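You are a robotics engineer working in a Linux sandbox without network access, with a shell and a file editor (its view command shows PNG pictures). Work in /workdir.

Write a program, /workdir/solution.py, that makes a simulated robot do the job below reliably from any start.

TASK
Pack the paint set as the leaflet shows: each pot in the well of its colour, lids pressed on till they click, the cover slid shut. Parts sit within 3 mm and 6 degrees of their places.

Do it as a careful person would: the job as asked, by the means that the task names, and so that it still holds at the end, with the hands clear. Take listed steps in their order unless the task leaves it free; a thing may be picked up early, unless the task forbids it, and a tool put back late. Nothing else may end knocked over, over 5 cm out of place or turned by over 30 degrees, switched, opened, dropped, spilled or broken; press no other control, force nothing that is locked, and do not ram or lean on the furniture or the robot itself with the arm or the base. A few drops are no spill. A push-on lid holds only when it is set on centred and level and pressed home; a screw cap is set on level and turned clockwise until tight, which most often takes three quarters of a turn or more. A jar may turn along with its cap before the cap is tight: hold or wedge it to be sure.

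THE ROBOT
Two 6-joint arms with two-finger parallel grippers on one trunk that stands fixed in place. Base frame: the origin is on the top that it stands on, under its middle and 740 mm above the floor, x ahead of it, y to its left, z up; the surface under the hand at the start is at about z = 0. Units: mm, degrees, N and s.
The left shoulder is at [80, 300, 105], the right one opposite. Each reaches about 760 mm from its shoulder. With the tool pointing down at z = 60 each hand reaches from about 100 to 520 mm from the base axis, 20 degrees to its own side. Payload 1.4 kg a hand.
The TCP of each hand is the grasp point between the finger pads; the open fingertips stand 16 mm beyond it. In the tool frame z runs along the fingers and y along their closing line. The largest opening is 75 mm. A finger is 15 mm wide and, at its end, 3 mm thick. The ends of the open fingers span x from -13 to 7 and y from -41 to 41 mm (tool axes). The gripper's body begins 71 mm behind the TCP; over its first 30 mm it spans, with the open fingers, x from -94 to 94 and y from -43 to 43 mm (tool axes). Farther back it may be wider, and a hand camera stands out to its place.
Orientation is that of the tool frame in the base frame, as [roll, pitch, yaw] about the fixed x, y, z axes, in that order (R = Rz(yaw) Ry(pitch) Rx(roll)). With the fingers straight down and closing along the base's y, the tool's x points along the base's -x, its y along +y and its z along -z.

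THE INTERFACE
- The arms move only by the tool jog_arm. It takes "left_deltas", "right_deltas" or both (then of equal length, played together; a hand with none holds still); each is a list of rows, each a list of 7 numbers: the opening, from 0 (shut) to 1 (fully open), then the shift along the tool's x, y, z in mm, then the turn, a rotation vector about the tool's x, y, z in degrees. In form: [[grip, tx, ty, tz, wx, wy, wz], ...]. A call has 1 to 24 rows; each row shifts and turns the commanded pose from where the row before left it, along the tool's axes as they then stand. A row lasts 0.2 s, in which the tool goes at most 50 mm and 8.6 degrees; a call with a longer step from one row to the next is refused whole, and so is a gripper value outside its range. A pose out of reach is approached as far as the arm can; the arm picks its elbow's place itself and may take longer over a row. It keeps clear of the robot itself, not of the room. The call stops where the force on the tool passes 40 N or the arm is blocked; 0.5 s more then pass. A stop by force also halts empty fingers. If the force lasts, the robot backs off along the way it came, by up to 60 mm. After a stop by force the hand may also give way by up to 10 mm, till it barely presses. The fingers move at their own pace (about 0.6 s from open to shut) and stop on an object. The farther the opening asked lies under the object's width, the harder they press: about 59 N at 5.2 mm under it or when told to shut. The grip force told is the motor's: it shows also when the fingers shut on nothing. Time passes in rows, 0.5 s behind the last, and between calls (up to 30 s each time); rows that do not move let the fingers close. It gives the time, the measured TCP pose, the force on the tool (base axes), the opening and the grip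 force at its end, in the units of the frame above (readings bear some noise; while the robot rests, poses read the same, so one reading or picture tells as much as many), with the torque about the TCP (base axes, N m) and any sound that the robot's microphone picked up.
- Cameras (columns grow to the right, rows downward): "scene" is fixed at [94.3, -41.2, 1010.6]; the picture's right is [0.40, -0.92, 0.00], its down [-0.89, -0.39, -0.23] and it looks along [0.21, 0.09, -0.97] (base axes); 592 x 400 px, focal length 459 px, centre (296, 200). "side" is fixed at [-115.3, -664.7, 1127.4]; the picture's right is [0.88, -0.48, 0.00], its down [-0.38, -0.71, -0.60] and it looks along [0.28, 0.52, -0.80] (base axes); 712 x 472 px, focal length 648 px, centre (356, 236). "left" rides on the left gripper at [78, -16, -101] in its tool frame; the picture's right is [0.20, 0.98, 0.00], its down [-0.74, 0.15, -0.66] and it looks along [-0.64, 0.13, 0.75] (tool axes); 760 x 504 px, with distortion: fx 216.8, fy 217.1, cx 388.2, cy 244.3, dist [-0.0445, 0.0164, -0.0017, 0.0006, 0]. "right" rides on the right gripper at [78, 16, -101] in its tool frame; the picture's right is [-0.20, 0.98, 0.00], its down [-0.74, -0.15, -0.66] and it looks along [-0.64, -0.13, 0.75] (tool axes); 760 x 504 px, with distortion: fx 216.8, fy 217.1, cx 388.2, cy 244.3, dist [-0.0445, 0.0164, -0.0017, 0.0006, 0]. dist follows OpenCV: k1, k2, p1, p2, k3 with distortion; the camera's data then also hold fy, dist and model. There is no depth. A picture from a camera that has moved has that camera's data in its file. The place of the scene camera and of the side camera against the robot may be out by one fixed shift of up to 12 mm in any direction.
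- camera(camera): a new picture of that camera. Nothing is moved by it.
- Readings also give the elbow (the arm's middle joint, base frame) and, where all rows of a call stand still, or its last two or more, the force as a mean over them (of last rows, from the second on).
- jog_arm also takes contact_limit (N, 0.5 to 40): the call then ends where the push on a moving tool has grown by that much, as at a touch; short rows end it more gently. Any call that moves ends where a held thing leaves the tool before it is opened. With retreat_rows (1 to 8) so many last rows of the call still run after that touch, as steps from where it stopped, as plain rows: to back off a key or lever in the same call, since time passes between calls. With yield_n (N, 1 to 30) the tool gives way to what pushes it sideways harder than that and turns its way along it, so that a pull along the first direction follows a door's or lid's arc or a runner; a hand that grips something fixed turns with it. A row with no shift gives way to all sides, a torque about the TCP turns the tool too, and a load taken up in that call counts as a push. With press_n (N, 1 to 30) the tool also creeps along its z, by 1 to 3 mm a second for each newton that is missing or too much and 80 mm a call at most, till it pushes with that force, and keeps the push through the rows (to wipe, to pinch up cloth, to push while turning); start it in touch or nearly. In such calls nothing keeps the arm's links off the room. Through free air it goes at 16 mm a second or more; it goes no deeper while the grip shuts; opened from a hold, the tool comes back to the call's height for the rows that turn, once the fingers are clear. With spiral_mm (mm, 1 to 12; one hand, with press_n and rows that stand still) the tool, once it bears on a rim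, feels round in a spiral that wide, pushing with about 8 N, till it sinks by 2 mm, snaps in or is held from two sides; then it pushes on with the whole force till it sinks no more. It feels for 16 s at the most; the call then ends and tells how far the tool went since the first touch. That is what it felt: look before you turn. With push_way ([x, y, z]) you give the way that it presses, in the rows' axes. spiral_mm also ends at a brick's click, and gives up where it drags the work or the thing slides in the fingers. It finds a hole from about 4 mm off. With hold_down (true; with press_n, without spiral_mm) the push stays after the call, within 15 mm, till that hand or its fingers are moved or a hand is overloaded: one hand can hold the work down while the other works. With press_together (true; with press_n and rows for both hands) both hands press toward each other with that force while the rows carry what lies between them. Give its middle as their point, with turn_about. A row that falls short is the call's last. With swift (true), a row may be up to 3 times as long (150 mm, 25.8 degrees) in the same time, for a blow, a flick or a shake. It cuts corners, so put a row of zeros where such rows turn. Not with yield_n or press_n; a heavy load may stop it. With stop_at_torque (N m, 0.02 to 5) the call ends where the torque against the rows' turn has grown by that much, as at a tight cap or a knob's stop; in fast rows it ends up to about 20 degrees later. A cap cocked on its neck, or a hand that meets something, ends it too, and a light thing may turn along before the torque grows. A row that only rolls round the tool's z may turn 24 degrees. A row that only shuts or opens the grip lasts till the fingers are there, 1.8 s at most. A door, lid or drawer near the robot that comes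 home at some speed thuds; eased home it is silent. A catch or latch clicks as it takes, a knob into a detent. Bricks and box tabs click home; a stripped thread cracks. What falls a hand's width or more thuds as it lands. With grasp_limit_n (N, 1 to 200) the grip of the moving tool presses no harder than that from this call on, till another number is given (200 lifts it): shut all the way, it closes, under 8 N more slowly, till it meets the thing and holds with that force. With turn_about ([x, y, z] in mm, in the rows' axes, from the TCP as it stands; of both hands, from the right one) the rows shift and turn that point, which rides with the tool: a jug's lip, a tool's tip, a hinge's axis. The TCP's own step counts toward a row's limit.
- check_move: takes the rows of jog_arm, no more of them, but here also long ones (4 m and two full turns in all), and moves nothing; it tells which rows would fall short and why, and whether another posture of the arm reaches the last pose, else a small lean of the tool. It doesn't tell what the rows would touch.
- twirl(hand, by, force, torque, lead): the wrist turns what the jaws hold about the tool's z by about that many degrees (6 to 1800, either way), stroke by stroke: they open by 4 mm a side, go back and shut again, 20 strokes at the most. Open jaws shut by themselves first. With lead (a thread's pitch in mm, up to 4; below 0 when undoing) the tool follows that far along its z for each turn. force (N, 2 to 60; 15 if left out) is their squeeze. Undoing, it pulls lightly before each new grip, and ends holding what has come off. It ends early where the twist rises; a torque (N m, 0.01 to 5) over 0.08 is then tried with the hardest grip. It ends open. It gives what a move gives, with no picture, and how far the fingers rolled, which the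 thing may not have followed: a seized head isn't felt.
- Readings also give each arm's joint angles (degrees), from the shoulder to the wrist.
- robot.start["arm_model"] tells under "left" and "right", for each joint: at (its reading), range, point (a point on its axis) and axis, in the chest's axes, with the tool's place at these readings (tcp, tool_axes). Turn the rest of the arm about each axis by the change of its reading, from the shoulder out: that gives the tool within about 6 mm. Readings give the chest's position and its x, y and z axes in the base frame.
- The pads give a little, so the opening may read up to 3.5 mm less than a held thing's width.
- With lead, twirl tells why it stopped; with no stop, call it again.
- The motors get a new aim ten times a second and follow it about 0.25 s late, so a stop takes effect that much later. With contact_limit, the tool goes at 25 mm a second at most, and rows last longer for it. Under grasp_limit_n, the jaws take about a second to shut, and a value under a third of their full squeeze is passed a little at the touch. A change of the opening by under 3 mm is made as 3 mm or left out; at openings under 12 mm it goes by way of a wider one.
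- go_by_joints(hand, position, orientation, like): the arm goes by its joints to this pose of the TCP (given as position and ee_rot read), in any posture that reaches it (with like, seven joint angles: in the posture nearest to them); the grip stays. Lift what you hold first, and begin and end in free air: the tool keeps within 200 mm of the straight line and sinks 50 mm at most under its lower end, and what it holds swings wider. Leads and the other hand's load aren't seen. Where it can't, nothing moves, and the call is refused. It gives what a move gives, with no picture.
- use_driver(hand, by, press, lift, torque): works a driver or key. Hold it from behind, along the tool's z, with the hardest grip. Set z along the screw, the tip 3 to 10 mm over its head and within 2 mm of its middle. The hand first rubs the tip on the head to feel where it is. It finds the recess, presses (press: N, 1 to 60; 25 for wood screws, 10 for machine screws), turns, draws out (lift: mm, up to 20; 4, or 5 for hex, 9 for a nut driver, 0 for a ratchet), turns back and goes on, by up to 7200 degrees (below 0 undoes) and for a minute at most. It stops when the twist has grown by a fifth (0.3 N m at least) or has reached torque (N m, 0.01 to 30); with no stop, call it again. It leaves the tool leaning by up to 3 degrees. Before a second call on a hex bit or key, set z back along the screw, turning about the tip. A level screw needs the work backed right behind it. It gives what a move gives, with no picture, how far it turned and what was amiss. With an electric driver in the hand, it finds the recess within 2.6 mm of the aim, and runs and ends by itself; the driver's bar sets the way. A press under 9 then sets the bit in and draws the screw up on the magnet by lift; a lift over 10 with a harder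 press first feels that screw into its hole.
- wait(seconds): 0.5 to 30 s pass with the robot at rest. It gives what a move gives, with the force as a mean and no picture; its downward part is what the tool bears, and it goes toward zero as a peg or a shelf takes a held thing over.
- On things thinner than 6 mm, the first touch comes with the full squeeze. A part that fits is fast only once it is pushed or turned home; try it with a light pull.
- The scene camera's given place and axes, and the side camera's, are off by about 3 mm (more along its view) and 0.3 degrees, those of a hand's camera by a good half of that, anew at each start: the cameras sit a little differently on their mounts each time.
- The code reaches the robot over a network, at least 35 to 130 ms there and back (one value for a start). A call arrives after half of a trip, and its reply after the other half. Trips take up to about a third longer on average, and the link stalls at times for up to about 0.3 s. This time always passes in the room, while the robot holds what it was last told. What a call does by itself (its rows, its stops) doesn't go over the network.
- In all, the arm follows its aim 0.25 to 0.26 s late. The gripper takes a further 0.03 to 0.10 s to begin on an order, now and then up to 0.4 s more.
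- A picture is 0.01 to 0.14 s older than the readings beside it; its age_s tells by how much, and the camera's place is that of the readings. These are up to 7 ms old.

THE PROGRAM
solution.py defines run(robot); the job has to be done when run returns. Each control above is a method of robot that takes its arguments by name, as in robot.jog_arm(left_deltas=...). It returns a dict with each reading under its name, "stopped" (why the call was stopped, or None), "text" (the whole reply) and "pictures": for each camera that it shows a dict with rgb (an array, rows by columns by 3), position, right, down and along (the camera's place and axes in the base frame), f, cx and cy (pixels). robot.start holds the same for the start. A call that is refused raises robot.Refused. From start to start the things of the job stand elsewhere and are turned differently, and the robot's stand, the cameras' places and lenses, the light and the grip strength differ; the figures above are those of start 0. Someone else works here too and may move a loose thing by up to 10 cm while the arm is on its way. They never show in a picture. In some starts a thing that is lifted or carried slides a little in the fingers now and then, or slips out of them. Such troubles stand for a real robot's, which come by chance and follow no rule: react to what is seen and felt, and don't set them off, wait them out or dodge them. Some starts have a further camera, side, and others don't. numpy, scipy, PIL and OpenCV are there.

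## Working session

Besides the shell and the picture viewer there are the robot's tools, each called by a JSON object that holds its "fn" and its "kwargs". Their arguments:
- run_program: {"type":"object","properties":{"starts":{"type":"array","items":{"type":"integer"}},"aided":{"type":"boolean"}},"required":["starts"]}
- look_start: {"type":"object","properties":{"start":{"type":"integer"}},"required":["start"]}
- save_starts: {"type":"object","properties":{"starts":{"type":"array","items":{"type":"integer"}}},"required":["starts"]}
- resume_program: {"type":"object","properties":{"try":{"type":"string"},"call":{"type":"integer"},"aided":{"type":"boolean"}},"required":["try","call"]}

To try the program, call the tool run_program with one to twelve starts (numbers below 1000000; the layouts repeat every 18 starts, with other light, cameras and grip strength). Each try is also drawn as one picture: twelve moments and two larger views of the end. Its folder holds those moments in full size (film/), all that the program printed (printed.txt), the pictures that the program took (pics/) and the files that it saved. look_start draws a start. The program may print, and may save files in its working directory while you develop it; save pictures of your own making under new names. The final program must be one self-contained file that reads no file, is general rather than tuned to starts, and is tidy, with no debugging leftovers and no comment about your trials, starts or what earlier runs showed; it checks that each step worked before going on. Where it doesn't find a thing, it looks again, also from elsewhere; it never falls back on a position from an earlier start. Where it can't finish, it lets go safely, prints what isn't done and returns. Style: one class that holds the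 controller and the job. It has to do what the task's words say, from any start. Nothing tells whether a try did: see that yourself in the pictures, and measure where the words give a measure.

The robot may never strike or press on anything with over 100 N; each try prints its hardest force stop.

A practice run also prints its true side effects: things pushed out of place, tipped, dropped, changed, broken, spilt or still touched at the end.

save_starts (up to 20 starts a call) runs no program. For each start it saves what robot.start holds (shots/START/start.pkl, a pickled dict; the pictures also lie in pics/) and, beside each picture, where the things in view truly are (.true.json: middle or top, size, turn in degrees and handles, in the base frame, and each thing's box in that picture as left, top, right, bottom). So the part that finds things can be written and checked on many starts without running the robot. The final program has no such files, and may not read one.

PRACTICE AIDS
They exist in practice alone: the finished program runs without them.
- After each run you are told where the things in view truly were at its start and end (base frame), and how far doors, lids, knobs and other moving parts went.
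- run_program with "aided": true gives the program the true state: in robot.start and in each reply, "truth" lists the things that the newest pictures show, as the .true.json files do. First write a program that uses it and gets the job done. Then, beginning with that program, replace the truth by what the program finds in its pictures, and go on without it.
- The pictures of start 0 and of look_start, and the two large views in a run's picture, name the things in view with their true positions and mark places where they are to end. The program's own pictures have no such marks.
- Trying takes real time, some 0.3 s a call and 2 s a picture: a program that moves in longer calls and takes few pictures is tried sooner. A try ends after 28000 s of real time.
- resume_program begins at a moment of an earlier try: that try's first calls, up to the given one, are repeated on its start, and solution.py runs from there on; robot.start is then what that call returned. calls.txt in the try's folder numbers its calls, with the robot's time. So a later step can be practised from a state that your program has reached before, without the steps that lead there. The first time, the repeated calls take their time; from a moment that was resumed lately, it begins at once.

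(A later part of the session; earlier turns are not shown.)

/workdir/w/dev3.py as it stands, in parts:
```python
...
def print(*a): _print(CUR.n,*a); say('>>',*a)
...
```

```bash
cd /workdir && sed -n 680,911p src/p4_robot.py; cat w/dev3.py; cat w/ed.py; cat w/mk.sh
```

```text
    # ------------------------------------------------------------ the steps

    def approach(self, arm):
        """Carries the load over its home, and gives the way in."""
        way, shift = 0, np.inf
        for _ in range(5):
            merits = self.case_merits(arm.load, self.case.pose, self.obstacles(), inv(arm.in_hand)[None])[arm.side, :, 0]
            if shift < 12 and merits[way] > 0.6 * merits.max():
                return arm.load.ways[way]
            if merits.max() <= 0:
                break
            way = merits.argmax()
            self.travel(arm, self.aim(arm, arm.load.ways[way, 0]))
            shift = self.watch(arm, 8)
        raise RuntimeError(f"the {arm.load.name} cannot be brought over its place")

    def fit_divider(self, arm, way):
        """Feels for the slots with a light push, and presses the divider down once both its ends are in."""
        _, askew, straight, home = way
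        self.bring(arm, raised(askew, 20), askew, straight, pace=10)
        for _ in range(4):
            self.push(arm, raised(home, 23), raised(home, 14))
            for size in (3, 5, 8, 0):
                self.watch(arm)
                higher_end = apply(motion(self.miss(arm, home)), [arm.load.shape.low, arm.load.shape.high * (1, 1, 0)])[:, 2].max()
                if higher_end < 17:
                    self.push(arm, raised(home, -4), pace=5)
                    if self.miss(arm, home)[2] > 1:
                        self.wiggle(arm, raised(home, -4), 3, 3, 0)
                    if self.is_home(arm, home):
                        return True
                    break
                if size:
                    self.wiggle(arm, raised(home, 13.5), 0, size, 0.3 * size)
            self.push(arm, raised(home, self.miss(arm, home)[2] + 3), straight, pace=6)
            self.watch(arm, 8)
        return False

    def lay_in(self, arm, way):
        """Lowers a pot or the brush into its place; a pot that seems to stay up feels the floor beside its well."""
        _, near, home = way
        is_pot = arm.load.kind == "pot"
        for attempt in range(5):
            if is_pot and attempt % 2:
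                floor = at(0, -6, FLOOR - WELL_FLOOR) @ way[-1]
                self.bring(arm, raised(floor, 30), raised(floor, 8))
                self.push(arm, raised(floor, -3))
                self.watch(arm)
                home = way[-1] @ at(*np.clip(self.miss(arm, floor)[2], -2, 5) * np.array([-0.7, 0, 1]))
            self.bring(arm, raised(home, 36), near @ inv(way[-1]) @ home)
            if self.miss(arm, home)[2] > 21:
                continue
            self.push(arm, raised(home, -3))
            for size in (3, 4.5):
                if is_pot and self.miss(arm, home)[2] > 2.5:
                    self.wiggle(arm, raised(home, 1), size, size, 0)
                    self.push(arm, raised(home, -3))
            if self.is_home(arm, home):
                return True
        return False

    def press_lid(self, arm, way):
        """Hooks the tilted lid's low edge behind the pot's neck, lays it level and presses till it clicks."""
        _, tilted, home = way
        tilt = six_of(inv(home) @ tilted)[4]
        place = lambda x, z, share: home @ at(x * np.sign(tilt), 0, z) @ turn(1, share * tilt)
        self.clicked = False
        for lift in (1.5, 3, 0):
            self.bring(arm, place(4, 19, 1))
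            if abs(self.miss(arm, home)[1]) > 1.6:
                self.bring(arm, place(4, 17, 1))
            self.push(arm, place(4, 3, 1))
            z = self.miss(arm, home)[2]
            self.push(arm, place(4, z + lift, 1), place(-5, z + lift - 1, 1), place(-3, z - 4, 0.6), place(0, z - 8, 0))
            if self.miss(arm, home)[2] < np.clip(z - 1, 3.5, 6.5):
                for newtons in (5, 10, 15, 19, 23, 27):
                    if not self.clicked:
                        self.press(arm, home, newtons)
            if self.clicked:
                return True
            self.push(arm, raised(home, 22), pace=8)
        return False

    def in_grooves(self, arm):
        """Whether the hand has the cover with its nose under the lips of the case."""
        out, aside, up = self.miss(arm, arm.load.ways[0, -1])[:3]
        return arm.load.kind == "cover" and -20 < out < 142 and abs(aside) < 15 and up < 6

    def watch_cover(self, arm):
        """Measures the case and the cover, and tells whether the cover leaves enough of the case in sight for that."""
        view = self.look(arm)
        seen = self.seek(view, self.case, 8)
        self.watch_load(view, moved(self.case.pose, self.shape(self.case).solids))
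        return seen

    def slide_cover(self, arm, way):
        """Hooks the rolled cover's nose between the rails, lays it level and leads it under the lips."""
        home = way[-1]
        place = lambda x, y, z, dip, roll=0: home @ at(x, y, z) @ turn(1, -dip) @ turn(0, -roll)
        for side in (1, -1, 1, -1, 1):
            self.bring(arm, place(SLIDE, -4 * side, 14, -1, 5 * side))
            self.push(arm, place(SLIDE, -4 * side, 4, -1, 5 * side), place(SLIDE, 5 * side, 4, -1, 5 * side),
                      place(SLIDE, 4 * side, -1, 0), place(SLIDE, 2 * side, -1, 1))
            self.watch(arm)
            if self.miss(arm, home)[2] < 3.5:
                self.push(arm, place(SLIDE - 3, side, -1.5, 1), place(148, 0, -1.5, 1), place(120, 0, -1, 0.3), pace=6)
                self.watch_cover(arm)
                if self.in_grooves(arm):
                    return self.shut_cover(arm, home)
                self.push(arm, place(SLIDE + 5, 0, 0, 0), pace=8)
        return False

    def shut_cover(self, arm, home):
        """Pushes the cover home with the fingers loosely round its knob, so that it cannot bind."""
        self.loosen(arm)
        arm.in_hand = arm.taken = arm.slid = arm.in_hand @ at((self.opening(arm) - arm.load.widths[arm.hold]) / 2, 0, -3)
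        self.push(arm, home @ at(self.miss(arm, home)[0]))
        for out in (50, -6, -9, -12, -15):
            self.push(arm, home @ at(out), pace=7)
            if self.watch_cover(arm) and out < 0 and self.miss(arm, home)[0] < 1.5:
                return True
        return False

    def insert(self, arm):
        part, way = arm.load, self.approach(arm)
        step = {"divider": self.fit_divider, "lid": self.press_lid, "cover": self.slide_cover}.get(part.kind, self.lay_in)
        if not step(arm, way):
            raise RuntimeError(f"the {part.name} does not go into its place")
        self.release(arm, way[-1])

    def carry_out(self, plan):
        """Picks a thing up and brings it to the plan's goal on the table, or else home."""
        if plan.value <= 0:
            self.lost = True
            raise RuntimeError(f"no arm can bring the {plan.thing.name} to its place")
        ready = plan.arm.calibrated
        self.engage(plan.arm)
        self.failures.append(plan)
        if ready and self.pick(plan):
            if plan.goal is None:
                self.insert(plan.arm)
            else:
                self.set_down(plan.arm, plan.goal)
        self.failures.pop()

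    def recover(self):
        """Gets the working arm clear after a step has failed, and leaves what it holds on the table."""
        arm = self.working
        if arm is None:
            return
        if arm.load and arm.load.kind == "cover" and self.in_grooves(arm):
            self.release(arm, inv(self.case.pose) @ self.tool(arm) @ arm.in_hand)
        if arm.load and not self.holds(arm):
            arm.load, self.lost = None, True
        tool = self.tool(arm)
        rise = np.clip(100 - tool[2, 3], 5, 70)
        goals = np.array([raised(tool, rise), hover(tool, rise), at(*0.06 * (arm.links.base - tool[:2, 3]), rise) @ tool])
        angles = self.angles_for(arm, goals)
        margins = np.minimum(np.nan_to_num(body_gap(arm.links, angles)), 3 * room(arm.links, angles))
        self.glide(arm, goals[np.minimum(margins, 8).argmax()], pace=8, touching=True)
        self.settle(arm)
        if arm.load:
            thing = arm.load
            for pose in self.free_places(thing, self.tool(arm)):
                merits = self.table_merits(thing, pose)[arm.side, :, arm.hold]
                if merits.max() > 0.5:
                    return self.set_down(arm, stances(thing, pose)[merits.argmax()])

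    def next_plan(self, part):
        """What to do next to get a part home."""
        if self.lost:
            self.survey()
            self.lost = False
        for thing in (self.case, part):
            if self.place_of(thing) is None:
                self.lost = True
                raise RuntimeError(f"the {thing.name} is nowhere to be seen")
        plan, rest = self.plan_part(part), [other for other in self.parts if other.holder is not self.case]
        if plan.value < TIGHT:
            alike = [other for other in rest if other.kind == part.kind]
            return self.plan_room(part, plan.value) or self.plan_case(rest) or self.plan_case(alike) or plan
        return self.plan_case(rest) or plan if part is self.parts[0] else plan

    def is_packed(self, part):
        return part.holder is self.case and gap(part.seat, part.ways[0, -1]) < 3

    def pack(self, part):
        """Brings one part home, trying again after each mishap."""
        self.failures, mishaps, troubled = [], 0, False
        for _ in range(20):
            try:
                if troubled:
                    self.recover()
                    troubled = False
                if part.holder is self.case or mishaps > 4:
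                    break
                self.carry_out(self.next_plan(part))
            except RuntimeError as error:
                mishaps, troubled = mishaps + 1, True
                print(f"{part.name}: {error}")
                if mishaps > 7:
                    break
        return self.is_packed(part)

    def prepare(self):
        """Finds the things, and learns how the cameras and the arm nearest to the case are off."""
        for arm in self.arms:
            self.settle(arm)
        self.survey()
        self.lost = False
        if self.case.pose is None or self.rack.pose is None:
            raise RuntimeError("the case or the rack is nowhere to be seen")
        self.engage(min(self.arms, key=lambda arm: np.linalg.norm(self.case.pose[:2, 3] - arm.links.base)))
        self.align_overview()

    def work(self):
        try:
            self.prepare()
            for part in self.parts:
                if not self.pack(part):
                    break
            if self.working and self.tool(self.working)[2, 3] > 75:
                self.park(self.working)
        except (RuntimeError, self.robot.Refused) as error:
            print(error)
        left = [part.name for part in self.parts if not self.is_packed(part)]
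        print("Not done: " + ", ".join(left) if left else "The paint set is packed.")


def run(robot):
    Packer(robot).work()
import pickle,traceback,time,zlib,base64
np.set_printoptions(suppress=True,precision=1,linewidth=200)
LOG=[];MOVES=[];STATES={};VIEWS=[];CUR=Record(n=0,quiet=False)
_fit_edges=fit_edges
def fit_edges(view,shape,pose,spread,blockers=(),start=None):
    f=_fit_edges(view,shape,pose,spread,blockers,start)
    LOG.append(dict(n=CUR.n,pose=view.pose,tool=getattr(view,'tool',None),w=getattr(view,'w',None),shape=shape,prior=pose,spread=spread,blockers=blockers,start=start,fit=f))
    return f
_print=print; OUT=open('dev.txt','w')
def say(*a): _print(CUR.n,*a,file=OUT,flush=True)
def print(*a): _print(CUR.n,*a); say('>>',*a)
class Tap:
    def __init__(s,r): s.r=r; s.start=r.start; s.Refused=r.Refused
    def __getattr__(s,k):
        def f(**kw):
            CUR.n+=1; r=getattr(s.r,k)(**kw)
            odd=[l for l in r['text'].split('\n') if l and not l.startswith(('clock','left_','right_','chest','heard')) and 'joints allow' not in l and k!='camera']
            if r.get('stopped') or odd or r.get('heard'):
                say('  !!',k,r.get('stopped'),r.get('heard'),odd)
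            if 'truth' in r and k=='camera': CUR.truth=r['truth']
            return r
        return f
def P3(p): return None if p is None else np.array([*p[:3,3],yaw_of(p)]).round().astype(int)
class Dev(Packer):
    def jog(s,arm,steps,**o):
        Packer.jog(s,arm,steps,**o); MOVES.append(dict(n=CUR.n,h=arm.name,cmd=arm.command,o=o,r={k:v for k,v in s.reply.items() if k not in('pictures','truth')}))
    def mark(s,tag):
        d={k:v for k,v in s.__dict__.items() if k!='robot'}; d['reply']={k:v for k,v in s.reply.items() if k not in('pictures','truth')}
        STATES[CUR.n]=zlib.compress(pickle.dumps(d)); say('# mark',tag)
    def look(s,arm):
        v=Packer.look(s,arm); v.w=s.opening(arm); VIEWS.append(dict(n=CUR.n,pose=v.pose,hiding=v.hiding,tool=v.tool,w=v.w)); return v
    def look_from_above(s):
        v=Packer.look_from_above(s); VIEWS.append(dict(n=CUR.n,pose=v.pose,hiding=v.hiding)); return v
    def locate(s,views,thing,least):
        r=Packer.locate(s,views,thing,least); say('  locate',thing.name,len(views),least,P3(thing.pose)); return r
    def calibrate(s,arm):
        Packer.calibrate(s,arm); say('calibrated',arm.name,arm.offsets,arm.shift,arm.lens[:3,3],sum(x.arm is arm for x in s.sightings))
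    def align_overview(s):
        Packer.align_overview(s); say('shift',s.scene_shift[:2,3])
    def spot(s,view,thing,error,*a):
        b=thing.pose; n=len(LOG); f=Packer.spot(s,view,thing,error,*a); g=max((l['fit'] for l in LOG[n:]),key=lambda f:f.score)
        if not f or thing is not s.case or np.abs(six_of(inv(b)@g.pose)).max()>3: say('  spot',thing.name,'OK' if f else 'FAIL',g.count,round(g.share,2),six_of(inv(b)@g.pose),'z',g.pose[2,3].round(1))
        return f
    def watch_load(s,view,blockers=()):
        b=view.arm.taken; Packer.watch_load(s,view,blockers); F=[l['fit'] for l in LOG[-4:]]; k=int(np.argmax([f.score-d for f,d in zip(F,(0,8,21,30))])); f=F[k]
        s.lastload=(f.count,round(float(f.share),2),six_of(inv(b)@view.arm.in_hand),'SLID'*(k>0)+'k%d %s'%(k,np.array([g.score-F[0].score for g in F[1:]]).round()),'w',s.opening(view.arm))
        if not len(blockers): say('  load',*s.lastload)
    def where(s,arm):
        w=arm.load.ways[:,-1]; m=[s.miss(arm,h) for h in w]; return min(m,key=lambda x:abs(x[5]))
    def watch(s,arm,*a):
        n=len(LOG); p=Packer.watch(s,arm,*a); g=LOG[-5]['fit']; say('  watch',s.where(arm),'case',g.count,round(g.share,2),round(p,1),'| load',*s.lastload,'trim',arm.trim); return p
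    def watch_cover(s,arm):
        r=Packer.watch_cover(s,arm); say('  watch cover',s.where(arm),r,'| load',*s.lastload); return r
    def push(s,arm,*a,**k):
        Packer.push(s,arm,*a,**k); say('  push',s.where(arm),'F',s.reply[arm.name+'_force'])
    def press(s,arm,*a):
        Packer.press(s,arm,*a); say('  push',s.where(arm),a[1],'N F',s.reply[arm.name+'_force'])
    def wiggle(s,arm,*a):
        Packer.wiggle(s,arm,*a); say('  wiggle',a[1:],s.where(arm),'F',s.reply[arm.name+'_force'])
    def carry_out(s,p):
        say('==',p.thing.name,p.arm.name,'lean',LEANS[p.hold%len(LEANS)],'hold',p.hold//len(LEANS),'val %.2f'%p.value,'from',P3(s.place_of(p.thing)),'goal',P3(p.goal),'case',P3(s.case.pose))
        Packer.carry_out(s,p)
    def pack(s,part):
        if part.holder is s.case: return True
        s.mark(part.name); return Packer.pack(s,part)
    def prepare(s):
        if not s.resumed: Packer.prepare(s)
def run(robot):
    t0=time.time()
    if 'STATE' in globals():
        s=Dev.__new__(Dev); s.__dict__.update(pickle.loads(zlib.decompress(base64.b64decode(STATE[1])))); s.robot=Tap(robot); CUR.n=STATE[0]; s.resumed=True
        s.feet=[moved(at(*arm.links.base), [FOOT])[0] for arm in s.arms]
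        for a,b in zip(s.parts,paint_set()): a.__dict__.update({k:v for k,v in b.__dict__.items() if k not in('pose','holder','seat')})
    else: s=Dev(Tap(robot)); s.resumed=False
    try: main(s)
    except Exception: print(traceback.format_exc())
    finally:
        pickle.dump(dict(log=LOG,moves=MOVES,states=STATES,views=VIEWS,sightings=s.sightings,arms=[(a.offsets,a.lens) for a in s.arms]),open('log.pkl','wb')); print('real %.0f'%(time.time()-t0))
def main(s): s.work()
def sub(f,*pairs):
    f='/workdir/'+f; s=open(f).read()
    for a,b in zip(pairs[::2],pairs[1::2]):
        assert s.count(a)==1,(s.count(a),a); s=s.replace(a,b)
    open(f,'w').write(s)
def between(f,a,b,new):
    f='/workdir/'+f; s=open(f).read(); i=s.index(a); j=s.index(b,i) if b else len(s)
    open(f,'w').write(s[:i]+new+s[j:])
#!/bin/sh
# mk.sh exp.py [run call]
cd /workdir; cat src/p[0-9]*.py w/dev3.py w/$1 > solution.py
if [ -n "$2" ]; then python - "$2" "$3" >> solution.py <<'P'
import sys,glob,pickle,base64
r=glob.glob('/workdir/runs/'+sys.argv[1]+'*')[0]; n=int(sys.argv[2])
print('STATE=(%d,%r)'%(n,base64.b64encode(pickle.load(open(r+'/log.pkl','rb'))['states'][n])))
P
fi
python -c "import ast;ast.parse(open('/workdir/solution.py').read())"
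```

```bash
cd /workdir && sed -n 1,400p runs/037_start96/dev.txt | awk '/== long divider/{f=1} f{print} /# mark short divider 1/{exit}' | cut -c1-210
```

```text
36 == long divider right lean 12 hold 0 val 0.87 from [298 -27   3   0] goal None case [ 288 -292    0  -91]
39   spot rack OK 484 0.98 [-0.5  0.5  1.2  0.6  0.3  0.3] z 1.2
41   spot rack OK 457 0.94 [ 0.2 -1.5 -0.4 -0.   0.1 -0.2] z 0.8
45   load 64 0.93 [-0.5 -0.3  1.1  0.1 -0.1 -0. ] k0 [0. 1. 1.] w 3.2
47   watch [ -0.1   1.6  54.8  -0.    0.2 -14.1] case 482 0.95 0.4 | load 64 0.9 [-0.3 -0.3  0.7  0.  -0.2 -0. ] k0 [0. 1. 1.] w 3.2 trim [ 1.3 -0.1  1.1]
49   watch [ 0.1 -1.5 25.5  0.4  0.1 -0.1] case 502 0.89 0.4 | load 62 0.93 [-0.3 -0.2  0.9  0.1 -0.2 -0. ] k0 [0. 1. 1.] w 3.2 trim [ 0.6 -0.1  1.7]
50   push [-0.1  1.2 18.9  0.5 -0.   0. ] F [1.8, 0.5, 10.9]
51   watch [-0.1  1.7 19.1  0.5  0.  -0.2] case 474 0.94 0.7 | load 54 0.94 [-0.4 -0.3  0.9  0.1 -0.1 -0.1] k0 [0. 2. 3.] w 3.2 trim [ 0.6 -0.1  1.7]
52   wiggle (0, 3, 0.8999999999999999) [ 1.   1.6 19.4 -0.2  0.1 -0.1] F [4.9, -0.6, 6.2]
53   watch [-0.1  1.3 19.1 -0.3  0.1 -0.3] case 474 0.92 1.5 | load 54 0.89 [-0.3 -0.3  0.9  0.1 -0.1 -0. ] k0 [0. 4. 5.] w 3.2 trim [ 0.6 -0.1  1.7]
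54   wiggle (0, 5, 1.5) [-0.   1.5 19.1 -0.4  0.1  0.1] F [3.6, -1.8, 4.0]
55   watch [-0.1  1.5 19.1 -0.3  0.1  0.2] case 475 0.93 0.2 | load 54 0.94 [-0.3 -0.3  0.9  0.1 -0.1  0.1] k0 [0. 3. 3.] w 3.2 trim [ 0.6 -0.1  1.7]
56   wiggle (0, 8, 2.4) [-0.9  2.2 19.  -0.   0.2 -0.1] F [3.1, 0.5, 4.2]
57   watch [-0.3  2.3 19.1 -0.1  0.3  0. ] case 487 0.88 1.2 | load 54 0.92 [-0.4 -0.3  0.9  0.1 -0.1 -0.2] k0 [0. 2. 2.] w 3.2 trim [ 0.6 -0.1  1.7]
58   push [-0.   0.2 29.5 -0.4  0.2  0.2] F [0.4, 0.1, -3.6]
59   watch [ 0.  -0.4 29.2 -0.5 -0.   0.3] case 511 0.94 0.6 | load 64 0.96 [-0.2 -0.2  0.8  0.1 -0.2 -0.1] k0 [0. 1. 1.] w 3.2 trim [ 0.6 -0.1  1.7]
60   push [ 0.4  1.1 18.8  0.4  0.1 -0.1] F [1.0, 0.1, 8.6]
61   watch [ 0.5  1.9 18.9  0.4  0.  -0. ] case 492 0.91 1.0 | load 56 0.88 [-0.5 -0.3  0.9  0.  -0.1 -0.1] k0 [0. 5. 4.] w 3.2 trim [ 0.6 -0.1  1.7]
62   wiggle (0, 3, 0.8999999999999999) [ 0.9  1.8 19.   0.2 -0.1  0. ] F [3.3, 0.0, 4.1]
63   watch [ 0.5  1.7 18.9  0.2  0.  -0.1] case 493 0.91 0.5 | load 56 0.9 [-0.5 -0.3  0.8 -0.  -0.1 -0.1] k0 [0. 3. 2.] w 3.2 trim [ 0.6 -0.1  1.7]
64   wiggle (0, 5, 1.5) [ 1.2  1.9 18.6 -0.2  0.   0.1] F [3.4, -0.5, 5.3]
65   watch [ 0.6  1.5 18.8 -0.2  0.1 -0.1] case 491 0.91 0.8 | load 56 0.94 [-0.4 -0.3  0.8 -0.  -0.2 -0.1] k0 [0. 2. 2.] w 3.2 trim [ 0.6 -0.1  1.7]
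66   wiggle (0, 8, 2.4) [ 0.3  2.  18.8 -0.   0.2 -0.3] F [3.3, -0.8, 4.1]
67   watch [ 0.4  2.3 18.8  0.   0.2 -0.5] case 489 0.89 0.5 | load 56 0.93 [-0.4 -0.3  0.9  0.  -0.2 -0.3] k0 [0. 3. 3.] w 3.2 trim [ 0.6 -0.1  1.7]
68   push [ 0.1 -0.8 28.6 -0.6  0.2 -0.2] F [-1.2, 0.0, -2.9]
69   watch [ 0.6 -1.5 28.1 -0.4  0.   0. ] case 507 0.94 1.1 | load 64 0.96 [-0.2 -0.3  0.7  0.1 -0.3 -0.2] k0 [ 0. -2. -2.] w 3.2 trim [ 0.6 -0.1  1.7]
70   push [-0.   2.2 18.3  0.7  0.1  0. ] F [-0.2, 0.7, 8.2]
71   watch [ 0.4  2.6 18.8  0.5  0.2  0. ] case 492 0.88 0.8 | load 56 0.9 [-0.5 -0.3  0.9 -0.1 -0.1 -0.2] k0 [0. 3. 3.] w 3.2 trim [ 0.6 -0.1  1.7]
72   wiggle (0, 3, 0.8999999999999999) [ 0.6  2.4 18.9  0.4  0.1  0.1] F [2.9, 0.5, 4.7]
73   watch [ 0.5  2.4 18.8  0.5  0.1  0.1] case 493 0.89 0.3 | load 56 0.9 [-0.4 -0.3  0.8 -0.  -0.2 -0.2] k0 [0. 4. 4.] w 3.2 trim [ 0.6 -0.1  1.7]
74   wiggle (0, 5, 1.5) [ 1.1  2.  18.9  0.3  0.1  0.1] F [2.5, -1.0, 5.3]
75   watch [ 0.5  2.2 18.9  0.3  0.1  0.1] case 490 0.9 0.8 | load 56 0.92 [-0.3 -0.3  0.9  0.  -0.2 -0.1] k0 [0. 2. 2.] w 3.2 trim [ 0.6 -0.1  1.7]
76   wiggle (0, 8, 2.4) [-0.   2.2 18.9 -0.1  0.1 -0.2] F [2.2, 0.5, 5.2]
77   watch [ 0.5  2.2 18.9 -0.   0.1 -0.1] case 490 0.91 0.6 | load 56 0.94 [-0.2 -0.3  0.8  0.1 -0.2 -0.2] k0 [0. 3. 3.] w 3.2 trim [ 0.6 -0.1  1.7]
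78   push [ 0.7 -1.3 28.4 -0.3  0.1  0.1] F [-0.2, 0.1, -2.7]
79   watch [ 0.6 -1.9 28.2 -0.2 -0.1  0.1] case 506 0.93 0.8 | load 64 0.92 [-0.1 -0.3  0.8  0.2 -0.3 -0.2] k0 [0. 1. 1.] w 3.2 trim [ 0.6 -0.1  1.7]
80   push [ 1.1  1.  18.6  0.5  0.  -0.2] F [1.0, -1.1, 7.8]
81   watch [ 0.4  1.8 18.8  0.3  0.2 -0.3] case 489 0.91 1.2 | load 56 0.94 [-0.2 -0.3  0.8  0.  -0.2 -0.2] k0 [0. 3. 4.] w 3.2 trim [ 0.6 -0.1  1.7]
82   wiggle (0, 3, 0.8999999999999999) [ 0.1  1.7 18.9 -0.   0.1 -0.3] F [3.3, 0.8, 4.9]
83   watch [ 0.5  1.7 18.8  0.1  0.2 -0.3] case 490 0.91 0.5 | load 56 0.92 [-0.2 -0.3  0.8  0.1 -0.2 -0.3] k0 [0. 2. 3.] w 3.2 trim [ 0.6 -0.1  1.7]
84   wiggle (0, 5, 1.5) [ 0.3  1.4 18.7 -0.   0.2 -0.3] F [2.6, 0.4, 4.9]
85   watch [ 0.4  1.4 18.8 -0.1  0.2 -0.2] case 488 0.91 0.3 | load 56 0.92 [-0.2 -0.3  0.8 -0.  -0.2 -0.2] k0 [0. 4. 3.] w 3.2 trim [ 0.6 -0.1  1.7]
86   wiggle (0, 8, 2.4) [-0.1  1.2 19.   0.1  0.3 -0.2] F [2.8, 0.4, 5.0]
87   watch [ 0.3  1.2 18.8  0.   0.3 -0.2] case 488 0.9 0.5 | load 56 0.94 [-0.2 -0.4  0.8 -0.1 -0.1 -0.2] k0 [0. 2. 3.] w 3.2 trim [ 0.6 -0.1  1.7]
88   push [-0.3 -0.6 27.3 -0.3  0.1  0.1] F [0.8, 0.5, -4.4]
89   watch [ 0.3 -1.3 27.2 -0.2 -0.   0.2] case 507 0.92 0.9 | load 64 0.92 [ 0.  -0.3  0.7  0.  -0.3 -0.2] k0 [0. 0. 0.] w 3.2 trim [ 0.6 -0.1  1.7]
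89 >> long divider: the long divider does not go into its place
97 == long divider right lean 12 hold 1 val 0.87 from [ 337 -433    0  -15] goal None case [ 288 -292    0  -91]
99   spot long divider OK 153 0.95 [-0.4  1.3 -0.8  0.4 -0.3 -0.2] z -0.8
101   spot long divider OK 146 0.89 [ 0.3 -1.4 -0.7 -0.1  0.1  0.2] z -1.5
105   load 64 0.99 [-0.2  0.4  0.1  0.   0.1 -0. ] k0 [ 0. -2. -2.] w 3.2
107   watch [  2.5  -1.9  56.5   0.   -0.1 -14.1] case 481 0.94 2.0 | load 64 0.92 [-0.2  0.2  0.2 -0.1  0.2  0. ] k0 [ 0. -0.  0.] w 3.2 trim [1.4 0.4 0.4]
109   watch [-0.1  0.6 25.8 -0.1  0.  -0.2] case 503 0.91 0.8 | load 62 0.92 [-0.1  0.2  0.3 -0.   0.2 -0. ] k0 [0. 0. 0.] w 3.2 trim [1.2 0.5 0.7]
110   push [-0.4 -0.6 18.7 -0.3 -0.1  0.1] F [0.8, -2.2, 8.7]
111   watch [-0.1 -1.2 19.3 -0.4  0.  -0.1] case 489 0.9 0.9 | load 54 0.91 [-0.1  0.2  0.2 -0.1  0.2 -0.1] k0 [0. 4. 4.] w 3.2 trim [1.2 0.5 0.7]
112   wiggle (0, 3, 0.8999999999999999) [ 0.1 -0.4 19.5 -0.2 -0.1 -0.2] F [-4.4, -0.1, 5.7]
113   watch [ 0.2 -0.7 19.2 -0.3 -0.1 -0.3] case 485 0.89 0.4 | load 54 0.95 [ 0.   0.3  0.3 -0.1  0.2 -0.1] k0 [0. 0. 0.] w 3.2 trim [1.2 0.5 0.7]
114   wiggle (0, 5, 1.5) [ 0.3 -0.6 12.4 -0.7 -0.2  0.2] F [-4.5, -0.3, -2.0]
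115   watch [-0.4  0.4 12.5 -0.6 -0.3  0.2] case 453 0.92 1.6 | load 50 0.95 [-0.2  0.2  0.4 -0.   0.   0.1] k0 [ 0. -1. -1.] w 3.2 trim [1.2 0.5 0.7]
116   push [-0.3 -0.3 -0.1 -0.4  0.2 -0. ] F [-0.1, 0.7, 7.0]
117   watch [-0.7  0.2 -0.6 -0.4  0.2  0.2] case 417 0.93 1.2 | load 38 1.0 [-0.3  0.3 -0.  -0.   0.1  0. ] k0 [0. 0. 0.] w 3.2 trim [1.2 0.5 0.7]
120 # mark short divider 1
```

```bash
cd /workdir && cat src/p2_shapes.py
```

```text
# ---------------------------------------------------------------- shapes

TABLE, WHITE, DARK, WOOD, BROWN, ORANGE, RED, YELLOW, GREEN, BLUE, PURPLE, OTHER, UNSEEN, AROUND = range(14)
PAINTS = {"red": RED, "yellow": YELLOW, "green": GREEN, "blue": BLUE}
FLOOR, WELL_FLOOR, LEDGE, SHELF, RIM = 10.0, 4.0, 29.0, 44.0, 53.0
WELL_X, WELL_Y = (-64.5, -21.5, 21.5, 64.5), 20.0
SLOT_X, SLOT_Y = (-43.0, 0.0, 43.0), -16.0
BRUSH_Y = -37.0


def solid(corners, colour=DARK):
    """Convex body; a face is a row of outward normal and offset."""
    corners = np.asarray(corners, float)
    return Record(corners=corners, faces=np.unique(ConvexHull(corners).equations.round(6), axis=0), colour=colour)


def box(xs, ys, zs, colour=WOOD):
    return solid(grid(xs, ys, zs), colour)


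def circle(radius, z, count=14):
    return apply(turn(2, np.arange(count) * 360 / count), [[radius, 0, z]])[:, 0]


def drum(radius, low, high, colour, top_radius=None):
    return solid(np.vstack([circle(radius, low), circle(top_radius or radius, high)]), colour)


def moved(pose, solids):
    back = inv(pose)
    return [Record(corners=apply(pose, s.corners), faces=s.faces @ back, colour=s.colour) for s in solids]


def line(*corners, step=4.0):
    """Edge samples along a polyline: rows of a point, the stretch it stands for, and a radius (0 for a sharp edge)."""
    rows = []
    for a, b in zip(np.array(corners[:-1], float), np.array(corners[1:], float)):
        length = np.linalg.norm(b - a)
        count = max(2, round(length / step))
        rows += [[*(a + (b - a) * (k + 0.5) / count), *(b - a) / count, 0.0] for k in range(count)]
    return np.array(rows)


def ring(radius, z, count=36):
    points = circle(radius, z, count)
    return np.column_stack([points, np.cross([0, 0, 2 * np.pi / count], points), np.zeros(count)])


def flanks(radius, low, high, step=2.5):
    """Samples of the two outlines of a cylinder about z, which depend on where it is seen from."""
    rows = line((0, 0, low), (0, 0, high), step=step)
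    return np.vstack([rows + np.eye(7)[6] * side * radius for side in (-1, 1)])


def moved_edges(pose, edges):
    return np.column_stack([apply(pose, edges[:, :3]), edges[:, 3:6] @ pose[:3, :3].T, edges[:, 6]])


def shape_of(solids, edges, colour, period):
    """A model: period is the turn in degrees after which it looks the same, 0 for a round thing."""
    corners = np.vstack([s.corners for s in solids])
    return Record(solids=solids, edges=np.vstack(edges), colour=colour, period=period,
                  low=corners.min(0), high=corners.max(0))


def case_shape():
    """The case: x points to its open end and y to the side of the wells."""
    solids = [box((-88, 88), (-58, 58), (0, FLOOR)), box((-95, -88), (-65, 65), (0, RIM)),
              box((88, 95), (-62, 62), (0, SHELF))]
    edges = [line((66, -65, RIM), (-95, -65, RIM), (-95, 65, RIM), (66, 65, RIM), (66, 57.8, RIM), (-87.8, 57.8, RIM),
                  (-87.8, -57.8, RIM), (66, -57.8, RIM), (66, -65, RIM)),
             line((66, -57.8, SHELF), (87.85, -57.8, SHELF), (87.85, 57.8, SHELF), (66, 57.8, SHELF)),
             line((95, -60, SHELF), (95, 60, SHELF)),
             line((-95, -65, 0), (95, -65, 0), (95, 65, 0), (-95, 65, 0), (-95, -65, 0), step=8)]
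    for s in (-1, 1):
        solids += [box((-95, 66), (s * 58, s * 65), (0, RIM)), box((66, 95), (s * 58, s * 62), (0, SHELF)),
                   box((66, 95), (s * 62, s * 65), (0, 49)), box((-88, 88), (s * 55, s * 58), (0, LEDGE)),
                   box((s * 85, s * 88), (-58, 58), (0, LEDGE))]
        edges += [line((68, s * y, 49.1), (95, s * y, 49.1)) for y in (62.1, 65)]
        edges += [line((s * 95, y, 2), (s * 95, y, SHELF), step=7) for y in (-65, 65)]
        for z in (FLOOR, LEDGE):
            edges += [line((x - 17, s * 54.9, z), (x + 17, s * 54.9, z), step=6) for x in WELL_X]
            edges += [line((s * 84.9, a, z), (s * 84.9, b, z), step=6) for a, b in ((-50, -20), (-12, 50))]
        for side in (-2.3, 2.3):
            edges += [line((x + side, s * 54.9, 12), (x + side, s * 54.9, 27)) for x in SLOT_X]
            edges += [line((s * 84.9, SLOT_Y + side, 12), (s * 84.9, SLOT_Y + side, 27))]
    for x, colour in zip(WELL_X, PAINTS.values()):
        solids += moved(at(x, WELL_Y), [drum(15, FLOOR - 1, FLOOR + 0.1, colour)])
        edges += [moved_edges(at(x, WELL_Y), ring(15.7, FLOOR, 24))]
    return shape_of(solids, edges, WOOD, 360)


def divider_shape(half, notches, colour):
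    """A strip along x; a notch in its top is given by its middle and its half width."""
    stops = [-half] + [x + s * wide for x, wide in notches for s in (-1, 1)] + [half]
    solids = [box(span, (-2, 2), (0, 11 if k % 2 else 22), colour) for k, span in enumerate(zip(stops, stops[1:]))]
    edges = [line((s * half, y, 2), (s * half, y, 22), step=2) for s in (-1, 1) for y in (-2.1, 2.1)]
    for a, b in zip(stops[::2], stops[1::2]):
        edges += [line((a, y, 22), (b, y, 22), step=3) for y in (-2.15, 2.15)]
        edges += [line((x, -1.5, 22), (x, 1.5, 22), step=0.7) for x in (a, b)]
    return shape_of(solids, edges, colour, 180 if len(notches) > 1 else 360)


def rack_shape():
    """The plate that holds the dividers; its origin lies under the long one."""
    outline = line((-97, -116, 10), (97, -116, 10), (97, 12, 10), (-97, 12, 10), (-97, -116, 10), step=5)
    return shape_of([box((-97, 97), (-116, 12), (0, 10), BROWN)], [outline], BROWN, 360)


def pot_shape(colour):
    solids = [drum(14.8, 0, 24.2, colour), drum(13.9, 24.2, 30.6, WHITE), drum(12.3, 30.6, 31.4, colour)]
    edges = [ring(14.6, 0.5), ring(13.85, 24.25), ring(12.25, 31.4), flanks(14.7, 3, 22, 3.5)]
    return shape_of(solids, edges, colour, 0)


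def lid_shape():
    return shape_of([drum(16, 0, 10, WHITE)], [ring(16.05, 0), ring(16.05, 10, 48), flanks(16, 1, 9)], WHITE, 0)


def brush_shape():
    """The brush lies along x with its bristles ahead."""
    lying = at(z=6) @ turn(1, 90)
    solids = [drum(5.8, -75, 28.5, PURPLE), drum(5.6, 28.5, 50.5, OTHER), drum(5.8, 50.5, 76, WOOD, 2.5)]
    edges = [flanks(5.9, -69, 49, 3), ring(5.9, 28.5, 20), ring(5.8, 50.5, 20), ring(3.8, -75.5, 16), ring(1.8, 75.5, 8)]
    return shape_of(moved(lying, solids), [moved_edges(lying, e) for e in edges], PURPLE, 360)


def cover_shape():
    solids = [box((-93, 93), (-61, 61), (0, 3.8)), box((-6.2, 6.2), (-20, 20), (3.8, 19))]
    canopy = [(-50 + 31 * np.cos(a), 11 + 24 * np.sin(a), z) for a in np.linspace(0, np.pi, 7) for z in (3, 3.9)]
    solids += [solid(apply(at(yaw=yaw), canopy), RED) for yaw in (0, 180)]
    edges = [line(*[(x * a, y * b, z) for a, b in ((1, 1), (-1, 1), (-1, -1), (1, -1), (1, 1))], step=3)
             for x, y, z in ((93, 61, 3.8), (93, 61, 0), (6.4, 20.1, 19))]
    return shape_of(solids, edges, WOOD, 180)


def leaflet_shape():
    """The leaflet leans back from its foot, which runs along y."""
    corners = [(0, -212, 0), (0, 212, 0), (140, 212, 264), (140, -212, 264)]
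    board = solid(corners + [(x + 3, y, z) for x, y, z in corners], WHITE)
    prop = solid(np.array(corners + [(200, -212, 0), (200, 212, 0)]) * (1, 0.9, 1), OTHER)
    return shape_of([board, *moved(at(2), [prop])], [line(*corners, corners[0], step=6)], WHITE, 360)


def bench_solids():
    """What stands round the rack, in its frame: the brush rest, the side table, and the other kit with its leaflet."""
    return [box((-124, -96), (-301, -203), (0, 4), OTHER), box((-124, -96), (-301, -290), (0, 21), OTHER),
            box((-124, -96), (-214, -203), (0, 21), OTHER), box((-500, 500), (-1400, -772), (0, 150), OTHER),
            box((-125, 110), (125, 460), (0, 36), OTHER), box((-125, 110), (450, 900), (0, 125), OTHER),
            *moved(at(190, 310), leaflet_shape().solids)]


def stand_solids(bases):
    """The camera pole and the feet of the arms."""
    solids = [drum(48, 0, 70, OTHER), solid(np.vstack([circle(27, 60), circle(27, 600) - (180, 0, 0)]), OTHER)]
    for base in bases:
        solids += moved(at(*base), [box((-37, 37), (-101, 101), (0, 4), OTHER), drum(42, 0, 110, OTHER)])
    return solids


def arm_solids(frames):
    """Ample hulls of an arm's upper arm, forearm and hand."""
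    shoulder, elbow, end, _, tool = frames
    knob = grid((-48, 48), (-48, 48), (-48, 48))
    hand = np.vstack([grid((-95, 105), (-60, 60), (-60, -140)), grid((-15, 10), (-45, 45), [16])])
    return [solid(np.vstack([apply(a, knob), apply(b, points)]), OTHER)
            for a, b, points in ((shoulder, elbow, knob), (elbow, end, knob), (end, tool, hand))]


def finger_shape(width):
    """The two fingers in the tool frame at an opening."""
    solids, edges = [], []
    for s in (-1, 1):
        y = s * width / 2
        solids += [solid([(x, y + s * thick, z) for z, xs, most in ((16, (-7, 7), 2.5), (-57, (-56, 7), 22))
                          for x in xs for thick in (0, most)])]
        edges += [line((8, y + s * 1.2, 12), (6.4, y + s * 9.8, -22), step=2),
                  line((-9.5, y, 12), (-31.5, y, -22), step=2)]
    return shape_of(solids, edges, DARK, 360)


def hand_balls(links, width):
    """Centres in the tool frame and radii of balls that fill the fingers, palm, camera and wrist, at openings."""
    balls = [(x, s * thick / 2, z, thick / 2, s / 2)
             for z, back, thick in ((15, -6, 2.5), (8, -11, 3.5), (0, -17, 5), (-10, -23, 7), (-22, -30, 10), (-38, -38, 17))
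             for x in np.linspace(back, 7 - thick / 2, 3) for s in (-1, 1)]
    balls += [(x, y, -80, 24, 0) for x in (-70, -40, -10) for y in (-38, 0, 38)]
    camera = ((45, 0, -115, 24), (82, 16, -115, 27), (100, 2, -96, 13), (98, 32, -96, 13))
    balls += [(x, -np.sign(links.base[1]) * y, z, radius, 0) for x, y, z, radius in camera]
    balls = np.array(balls + [(-44, 0, z, 46, 0) for z in (-125, -165, -205, -245)])
    return balls[:, :3] + np.multiply.outer(width, np.outer(balls[:, 4], (0, 1, 0))), balls[:, 3]


def block_of(shape, pose):
    """A block a little larger than a shape at a pose."""
    return moved(pose, [box(*zip(shape.low - 3, shape.high + (3, 3, 0)))])[0]


def footprint(shape):
    """Points that fill a shape's outline just above the table."""
    return grid(*[np.linspace(a, b, int((b - a) / 35) + 2) for a, b in zip(shape.low[:2], shape.high[:2])], [3])


def joined(shape, parts):
    """A shape together with other shapes at poses in its frame."""
    solids = shape.solids + [s for other, pose in parts for s in moved(pose, other.solids)]
    edges = [shape.edges] + [moved_edges(pose, other.edges) for other, pose in parts]
    return shape_of(solids, edges, shape.colour, shape.period)


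def entry_depths(eye, rays, solids, shrink=0.0):
    """For each solid and ray, how many ray lengths from the eye the ray enters it; infinity where it misses."""
    depths = np.full((len(solids) + 1, len(rays)), np.inf)
    for row, body in zip(depths, solids):
        rate = rays @ body.faces[:, :3].T + 1e-12
        crossing = -(body.faces @ [*eye, 1] + shrink) / rate
        enter, leave = np.where(rate < 0, crossing, 0).max(1), np.where(rate > 0, crossing, np.inf).min(1)
        row[enter < leave] = enter[enter < leave]
    return depths


def hidden(eye, points, solids):
    return entry_depths(eye, points - eye, solids, 0.3).min(0) < 1


def clearance(points, solids, within=40.0):
    """Distance of points from the nearest solid, negative inside; capped at within."""
    flat = points.reshape(-1, 3)
    least = np.full(len(flat), within)
    for body in solids:
        near = np.flatnonzero(((flat > body.corners.min(0) - within) & (flat < body.corners.max(0) + within)).all(1))
        least[near] = np.minimum(least[near], (flat[near] @ body.faces[:, :3].T + body.faces[:, 3]).max(1))
    return least.reshape(points.shape[:-1])
```

```bash
cd /workdir && python - <<'E'
import glob,re,collections
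C=collections.defaultdict(collections.Counter)
for f in sorted(glob.glob('runs/03[247]_*/dev.txt')):
    cur=None;n=0;r=0
    for l in open(f):
        if '# mark' in l:
            if cur: C[cur][n]+=1
            t=l.split('# mark ')[1].strip()
            cur=re.sub(r' \d','',t); cur='lid' if cur.startswith('lid') else 'pot' if cur.endswith('pot') else cur; n=0
        if ' wiggle ' in l: n+=1
    if cur: C[cur][n]+=1
for k,v in C.items(): print(k,sorted(v.items()))
E
cat w/sm.py; sed -n 1,400p runs/037_start106/dev.txt | awk '/# mark yellow pot/{f=1} f{print}' | cut -c1-200 | head -70
```

```text
long divider [(0, 2), (1, 17), (2, 3), (3, 2), (4, 1), (14, 1)]
short divider [(0, 29), (1, 29), (2, 17), (3, 3)]
pot [(0, 61), (1, 34), (2, 5), (3, 2)]
brush [(0, 25)]
lid [(0, 100)]
cover [(0, 23)]
import sys,glob,re
# sm.py RUN kind : compact trace of the steps of one kind
run,kind=sys.argv[1:3]
for f in sorted(glob.glob(f'/workdir/runs/{run}*/dev.txt')):
    out=[];on=False
    for l in open(f):
        if ' == ' in l:
            name=l.split(' == ')[1]; on=bool(re.match(kind,name))
            if on:
                m=re.search(r'(left|right) lean (\S+)',name); out.append('\n  %s %s %s%s:'%(l.split()[0],re.sub('lid of the | pot| divider','',name[:m.start()]).strip(),m[1][0].upper(),m[2]))
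        elif on:
            m=re.search(r'(push|wiggle|watch)[^\[]*\[([^\]]*)\]',l)
            if m:
                v=[float(x) for x in m[2].split()]
                if m[1]=='watch' and v[2]>30: continue
                out.append({'push':'P','wiggle':'W','watch':'o'}[m[1]]+'(%.0f,%.0f,%.0f)'%tuple(x+0.001 for x in v[:3]))
            elif 'snap' in l: out.append('SNAP')
            elif '>>' in l: out.append('FAIL')
    print(f.split('/')[-2],''.join(out).replace('-0,','0,').replace('-0)','0)'))
162 # mark yellow pot
162 == yellow pot right lean 12 hold 0 val 0.87 from [ 490 -377    0    0] goal None case [297 -28  -1 -87]
168   spot yellow pot OK 84 0.84 [-5.1 -1.6  0.7 -0.8 -0.2 -0. ] z 0.7
170   spot yellow pot OK 84 0.95 [ 1.4 -2.2 -1.8 -0.1 -0.3 -0. ] z -1.0
174   load 58 0.97 [ 1.1 -0.3  2.2 -0.2  0.3 -0. ] k0 [ 0. 11. 11.] w 29.0
176   watch [-1.   1.7 58.9  0.2  0.2  0.7] case 681 0.91 3.7 | load 57 0.88 [ 1.  -0.4  2.3 -0.4  0.3 -0. ] k0 [ 0. 10. 10.] w 29.0 trim [ 0.9 -0.4  2.3]
178   watch [ 0.8  1.5 13.4  1.1  0.   0.3] case 603 0.88 1.1 | load 49 0.84 [ 2.2  0.1  1.4  0.4 -0.   0. ] k0 [0. 8. 9.] w 29.0 trim [ 0.9 -0.1  1.7]
179   push [ 0.5  1.3  1.2  0.3 -0.1 -0.1] F [3.0, 3.7, 5.8]
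180   watch [-5.1  1.4  4.7 -0.   1.8 -0.2] case 581 0.87 0.5 | load 39 0.85 [-3.   0.4  5.1  0.   1.8  0. ] SLIDk2 [ 0. 32. 32.] w 29.0 trim [ 0.9 -0.1  1.7]
182   watch [ 3.5  4.7 11.  -0.  -1.2 -0.1] case 599 0.88 0.3 | load 48 0.83 [ 1.6 -0.1  1.8  0.1  0.2  0. ] k0 [0. 4. 5.] w 29.0 trim [0.7 0.3 1.7]
183   push [ 2.5  5.4  7.3  0.2 -0.4  0.1] F [0.5, -0.1, 4.7]
184   watch [ 1.7  4.6  7.7 -0.1 -0.8 -0.1] case 595 0.85 0.8 | load 43 0.88 [ 1.3 -0.3  2.3 -0.2 -0.2 -0. ] k0 [4. 9. 8.] w 29.0 trim [0.7 0.3 1.7]
186   watch [ 0.7  3.3 11.8  0.7  0.4  0.5] case 599 0.88 1.7 | load 47 0.77 [ 1.6 -0.1  2.  -0.  -0.1 -0. ] k0 [-0.  8.  8.] w 29.0 trim [1.4 0.  2.3]
187   push [-1.6 -0.5  1.7  0.1  0.2  0. ] F [1.0, 2.8, 3.8]
188   watch [-6.1  0.5  5.1  0.2  1.9  0.2] case 584 0.86 0.6 | load 38 0.79 [-3.5  0.5  5.5  0.1  1.6  0. ] SLIDk1 [22. 24. 22.] w 29.0 trim [1.4 0.  2.3]
190   watch [ 1.9 -0.9 11.2 -0.  -1.4 -0.1] case 591 0.87 0.5 | load 46 0.74 [ 1.6 -0.1  2.  -0.  -0.  -0. ] k0 [2. 8. 8.] w 29.0 trim [1.4 0.6 2.1]
191   push [-0.1  0.5  1.7  0.3 -0.2  0.2] F [2.0, 2.6, 3.1]
192   watch [-5.9  0.2  4.9  0.4  1.5  0.1] case 581 0.86 1.2 | load 38 0.84 [-3.5  0.5  5.5  0.   1.6  0. ] SLIDk1 [24. 23. 23.] w 29.0 trim [1.4 0.6 2.1]
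194   watch [ 5.9  4.9 28.9 -0.7 -2.   0.2] case 615 0.91 0.9 | load 58 0.92 [ 1.3 -0.2  2.  -0.2  0.2 -0. ] k0 [-16.   7.   7.] w 29.0 trim [1.1 0.6 0.5]
195   push [-3.3  4.   7.3 -0.6  0.9 -0.3] F [1.8, -0.8, 5.2]
196   watch [-5.3  3.4  5.1 -0.5  0.7 -0.4] case 602 0.84 1.3 | load 39 0.31 [ 0.4  0.   0.5 -0.1 -0.1 -0. ] k0 [ 3. 15. 21.] w 29.0 trim [1.1 0.6 0.5]
198   watch [  7.3  -0.5  23.7  -0.1 -30.6  -0.5] case 625 0.87 0.9 | load 55 0.77 [ 11.5   0.1   6.7   0.1 -31.6   0. ] SLIDk3 [ 9. 18. 56.] w 29.0 trim [ 1.   1.9 -1.1]
198 >> yellow pot: a place is out of the right arm's reach
200 >> yellow pot: a place is out of the right arm's reach
202 >> yellow pot: a place is out of the right arm's reach
204 >> yellow pot: a place is out of the right arm's reach
206 >> yellow pot: a place is out of the right arm's reach
208 >> yellow pot: a place is out of the right arm's reach
210 >> yellow pot: a place is out of the right arm's reach
212 >> yellow pot: a place is out of the right arm's reach
215 >> Not done: yellow pot, green pot, blue pot, brush, lid of the red pot, lid of the yellow pot, lid of the green pot, lid of the blue pot, cover
215 >> real 529
```

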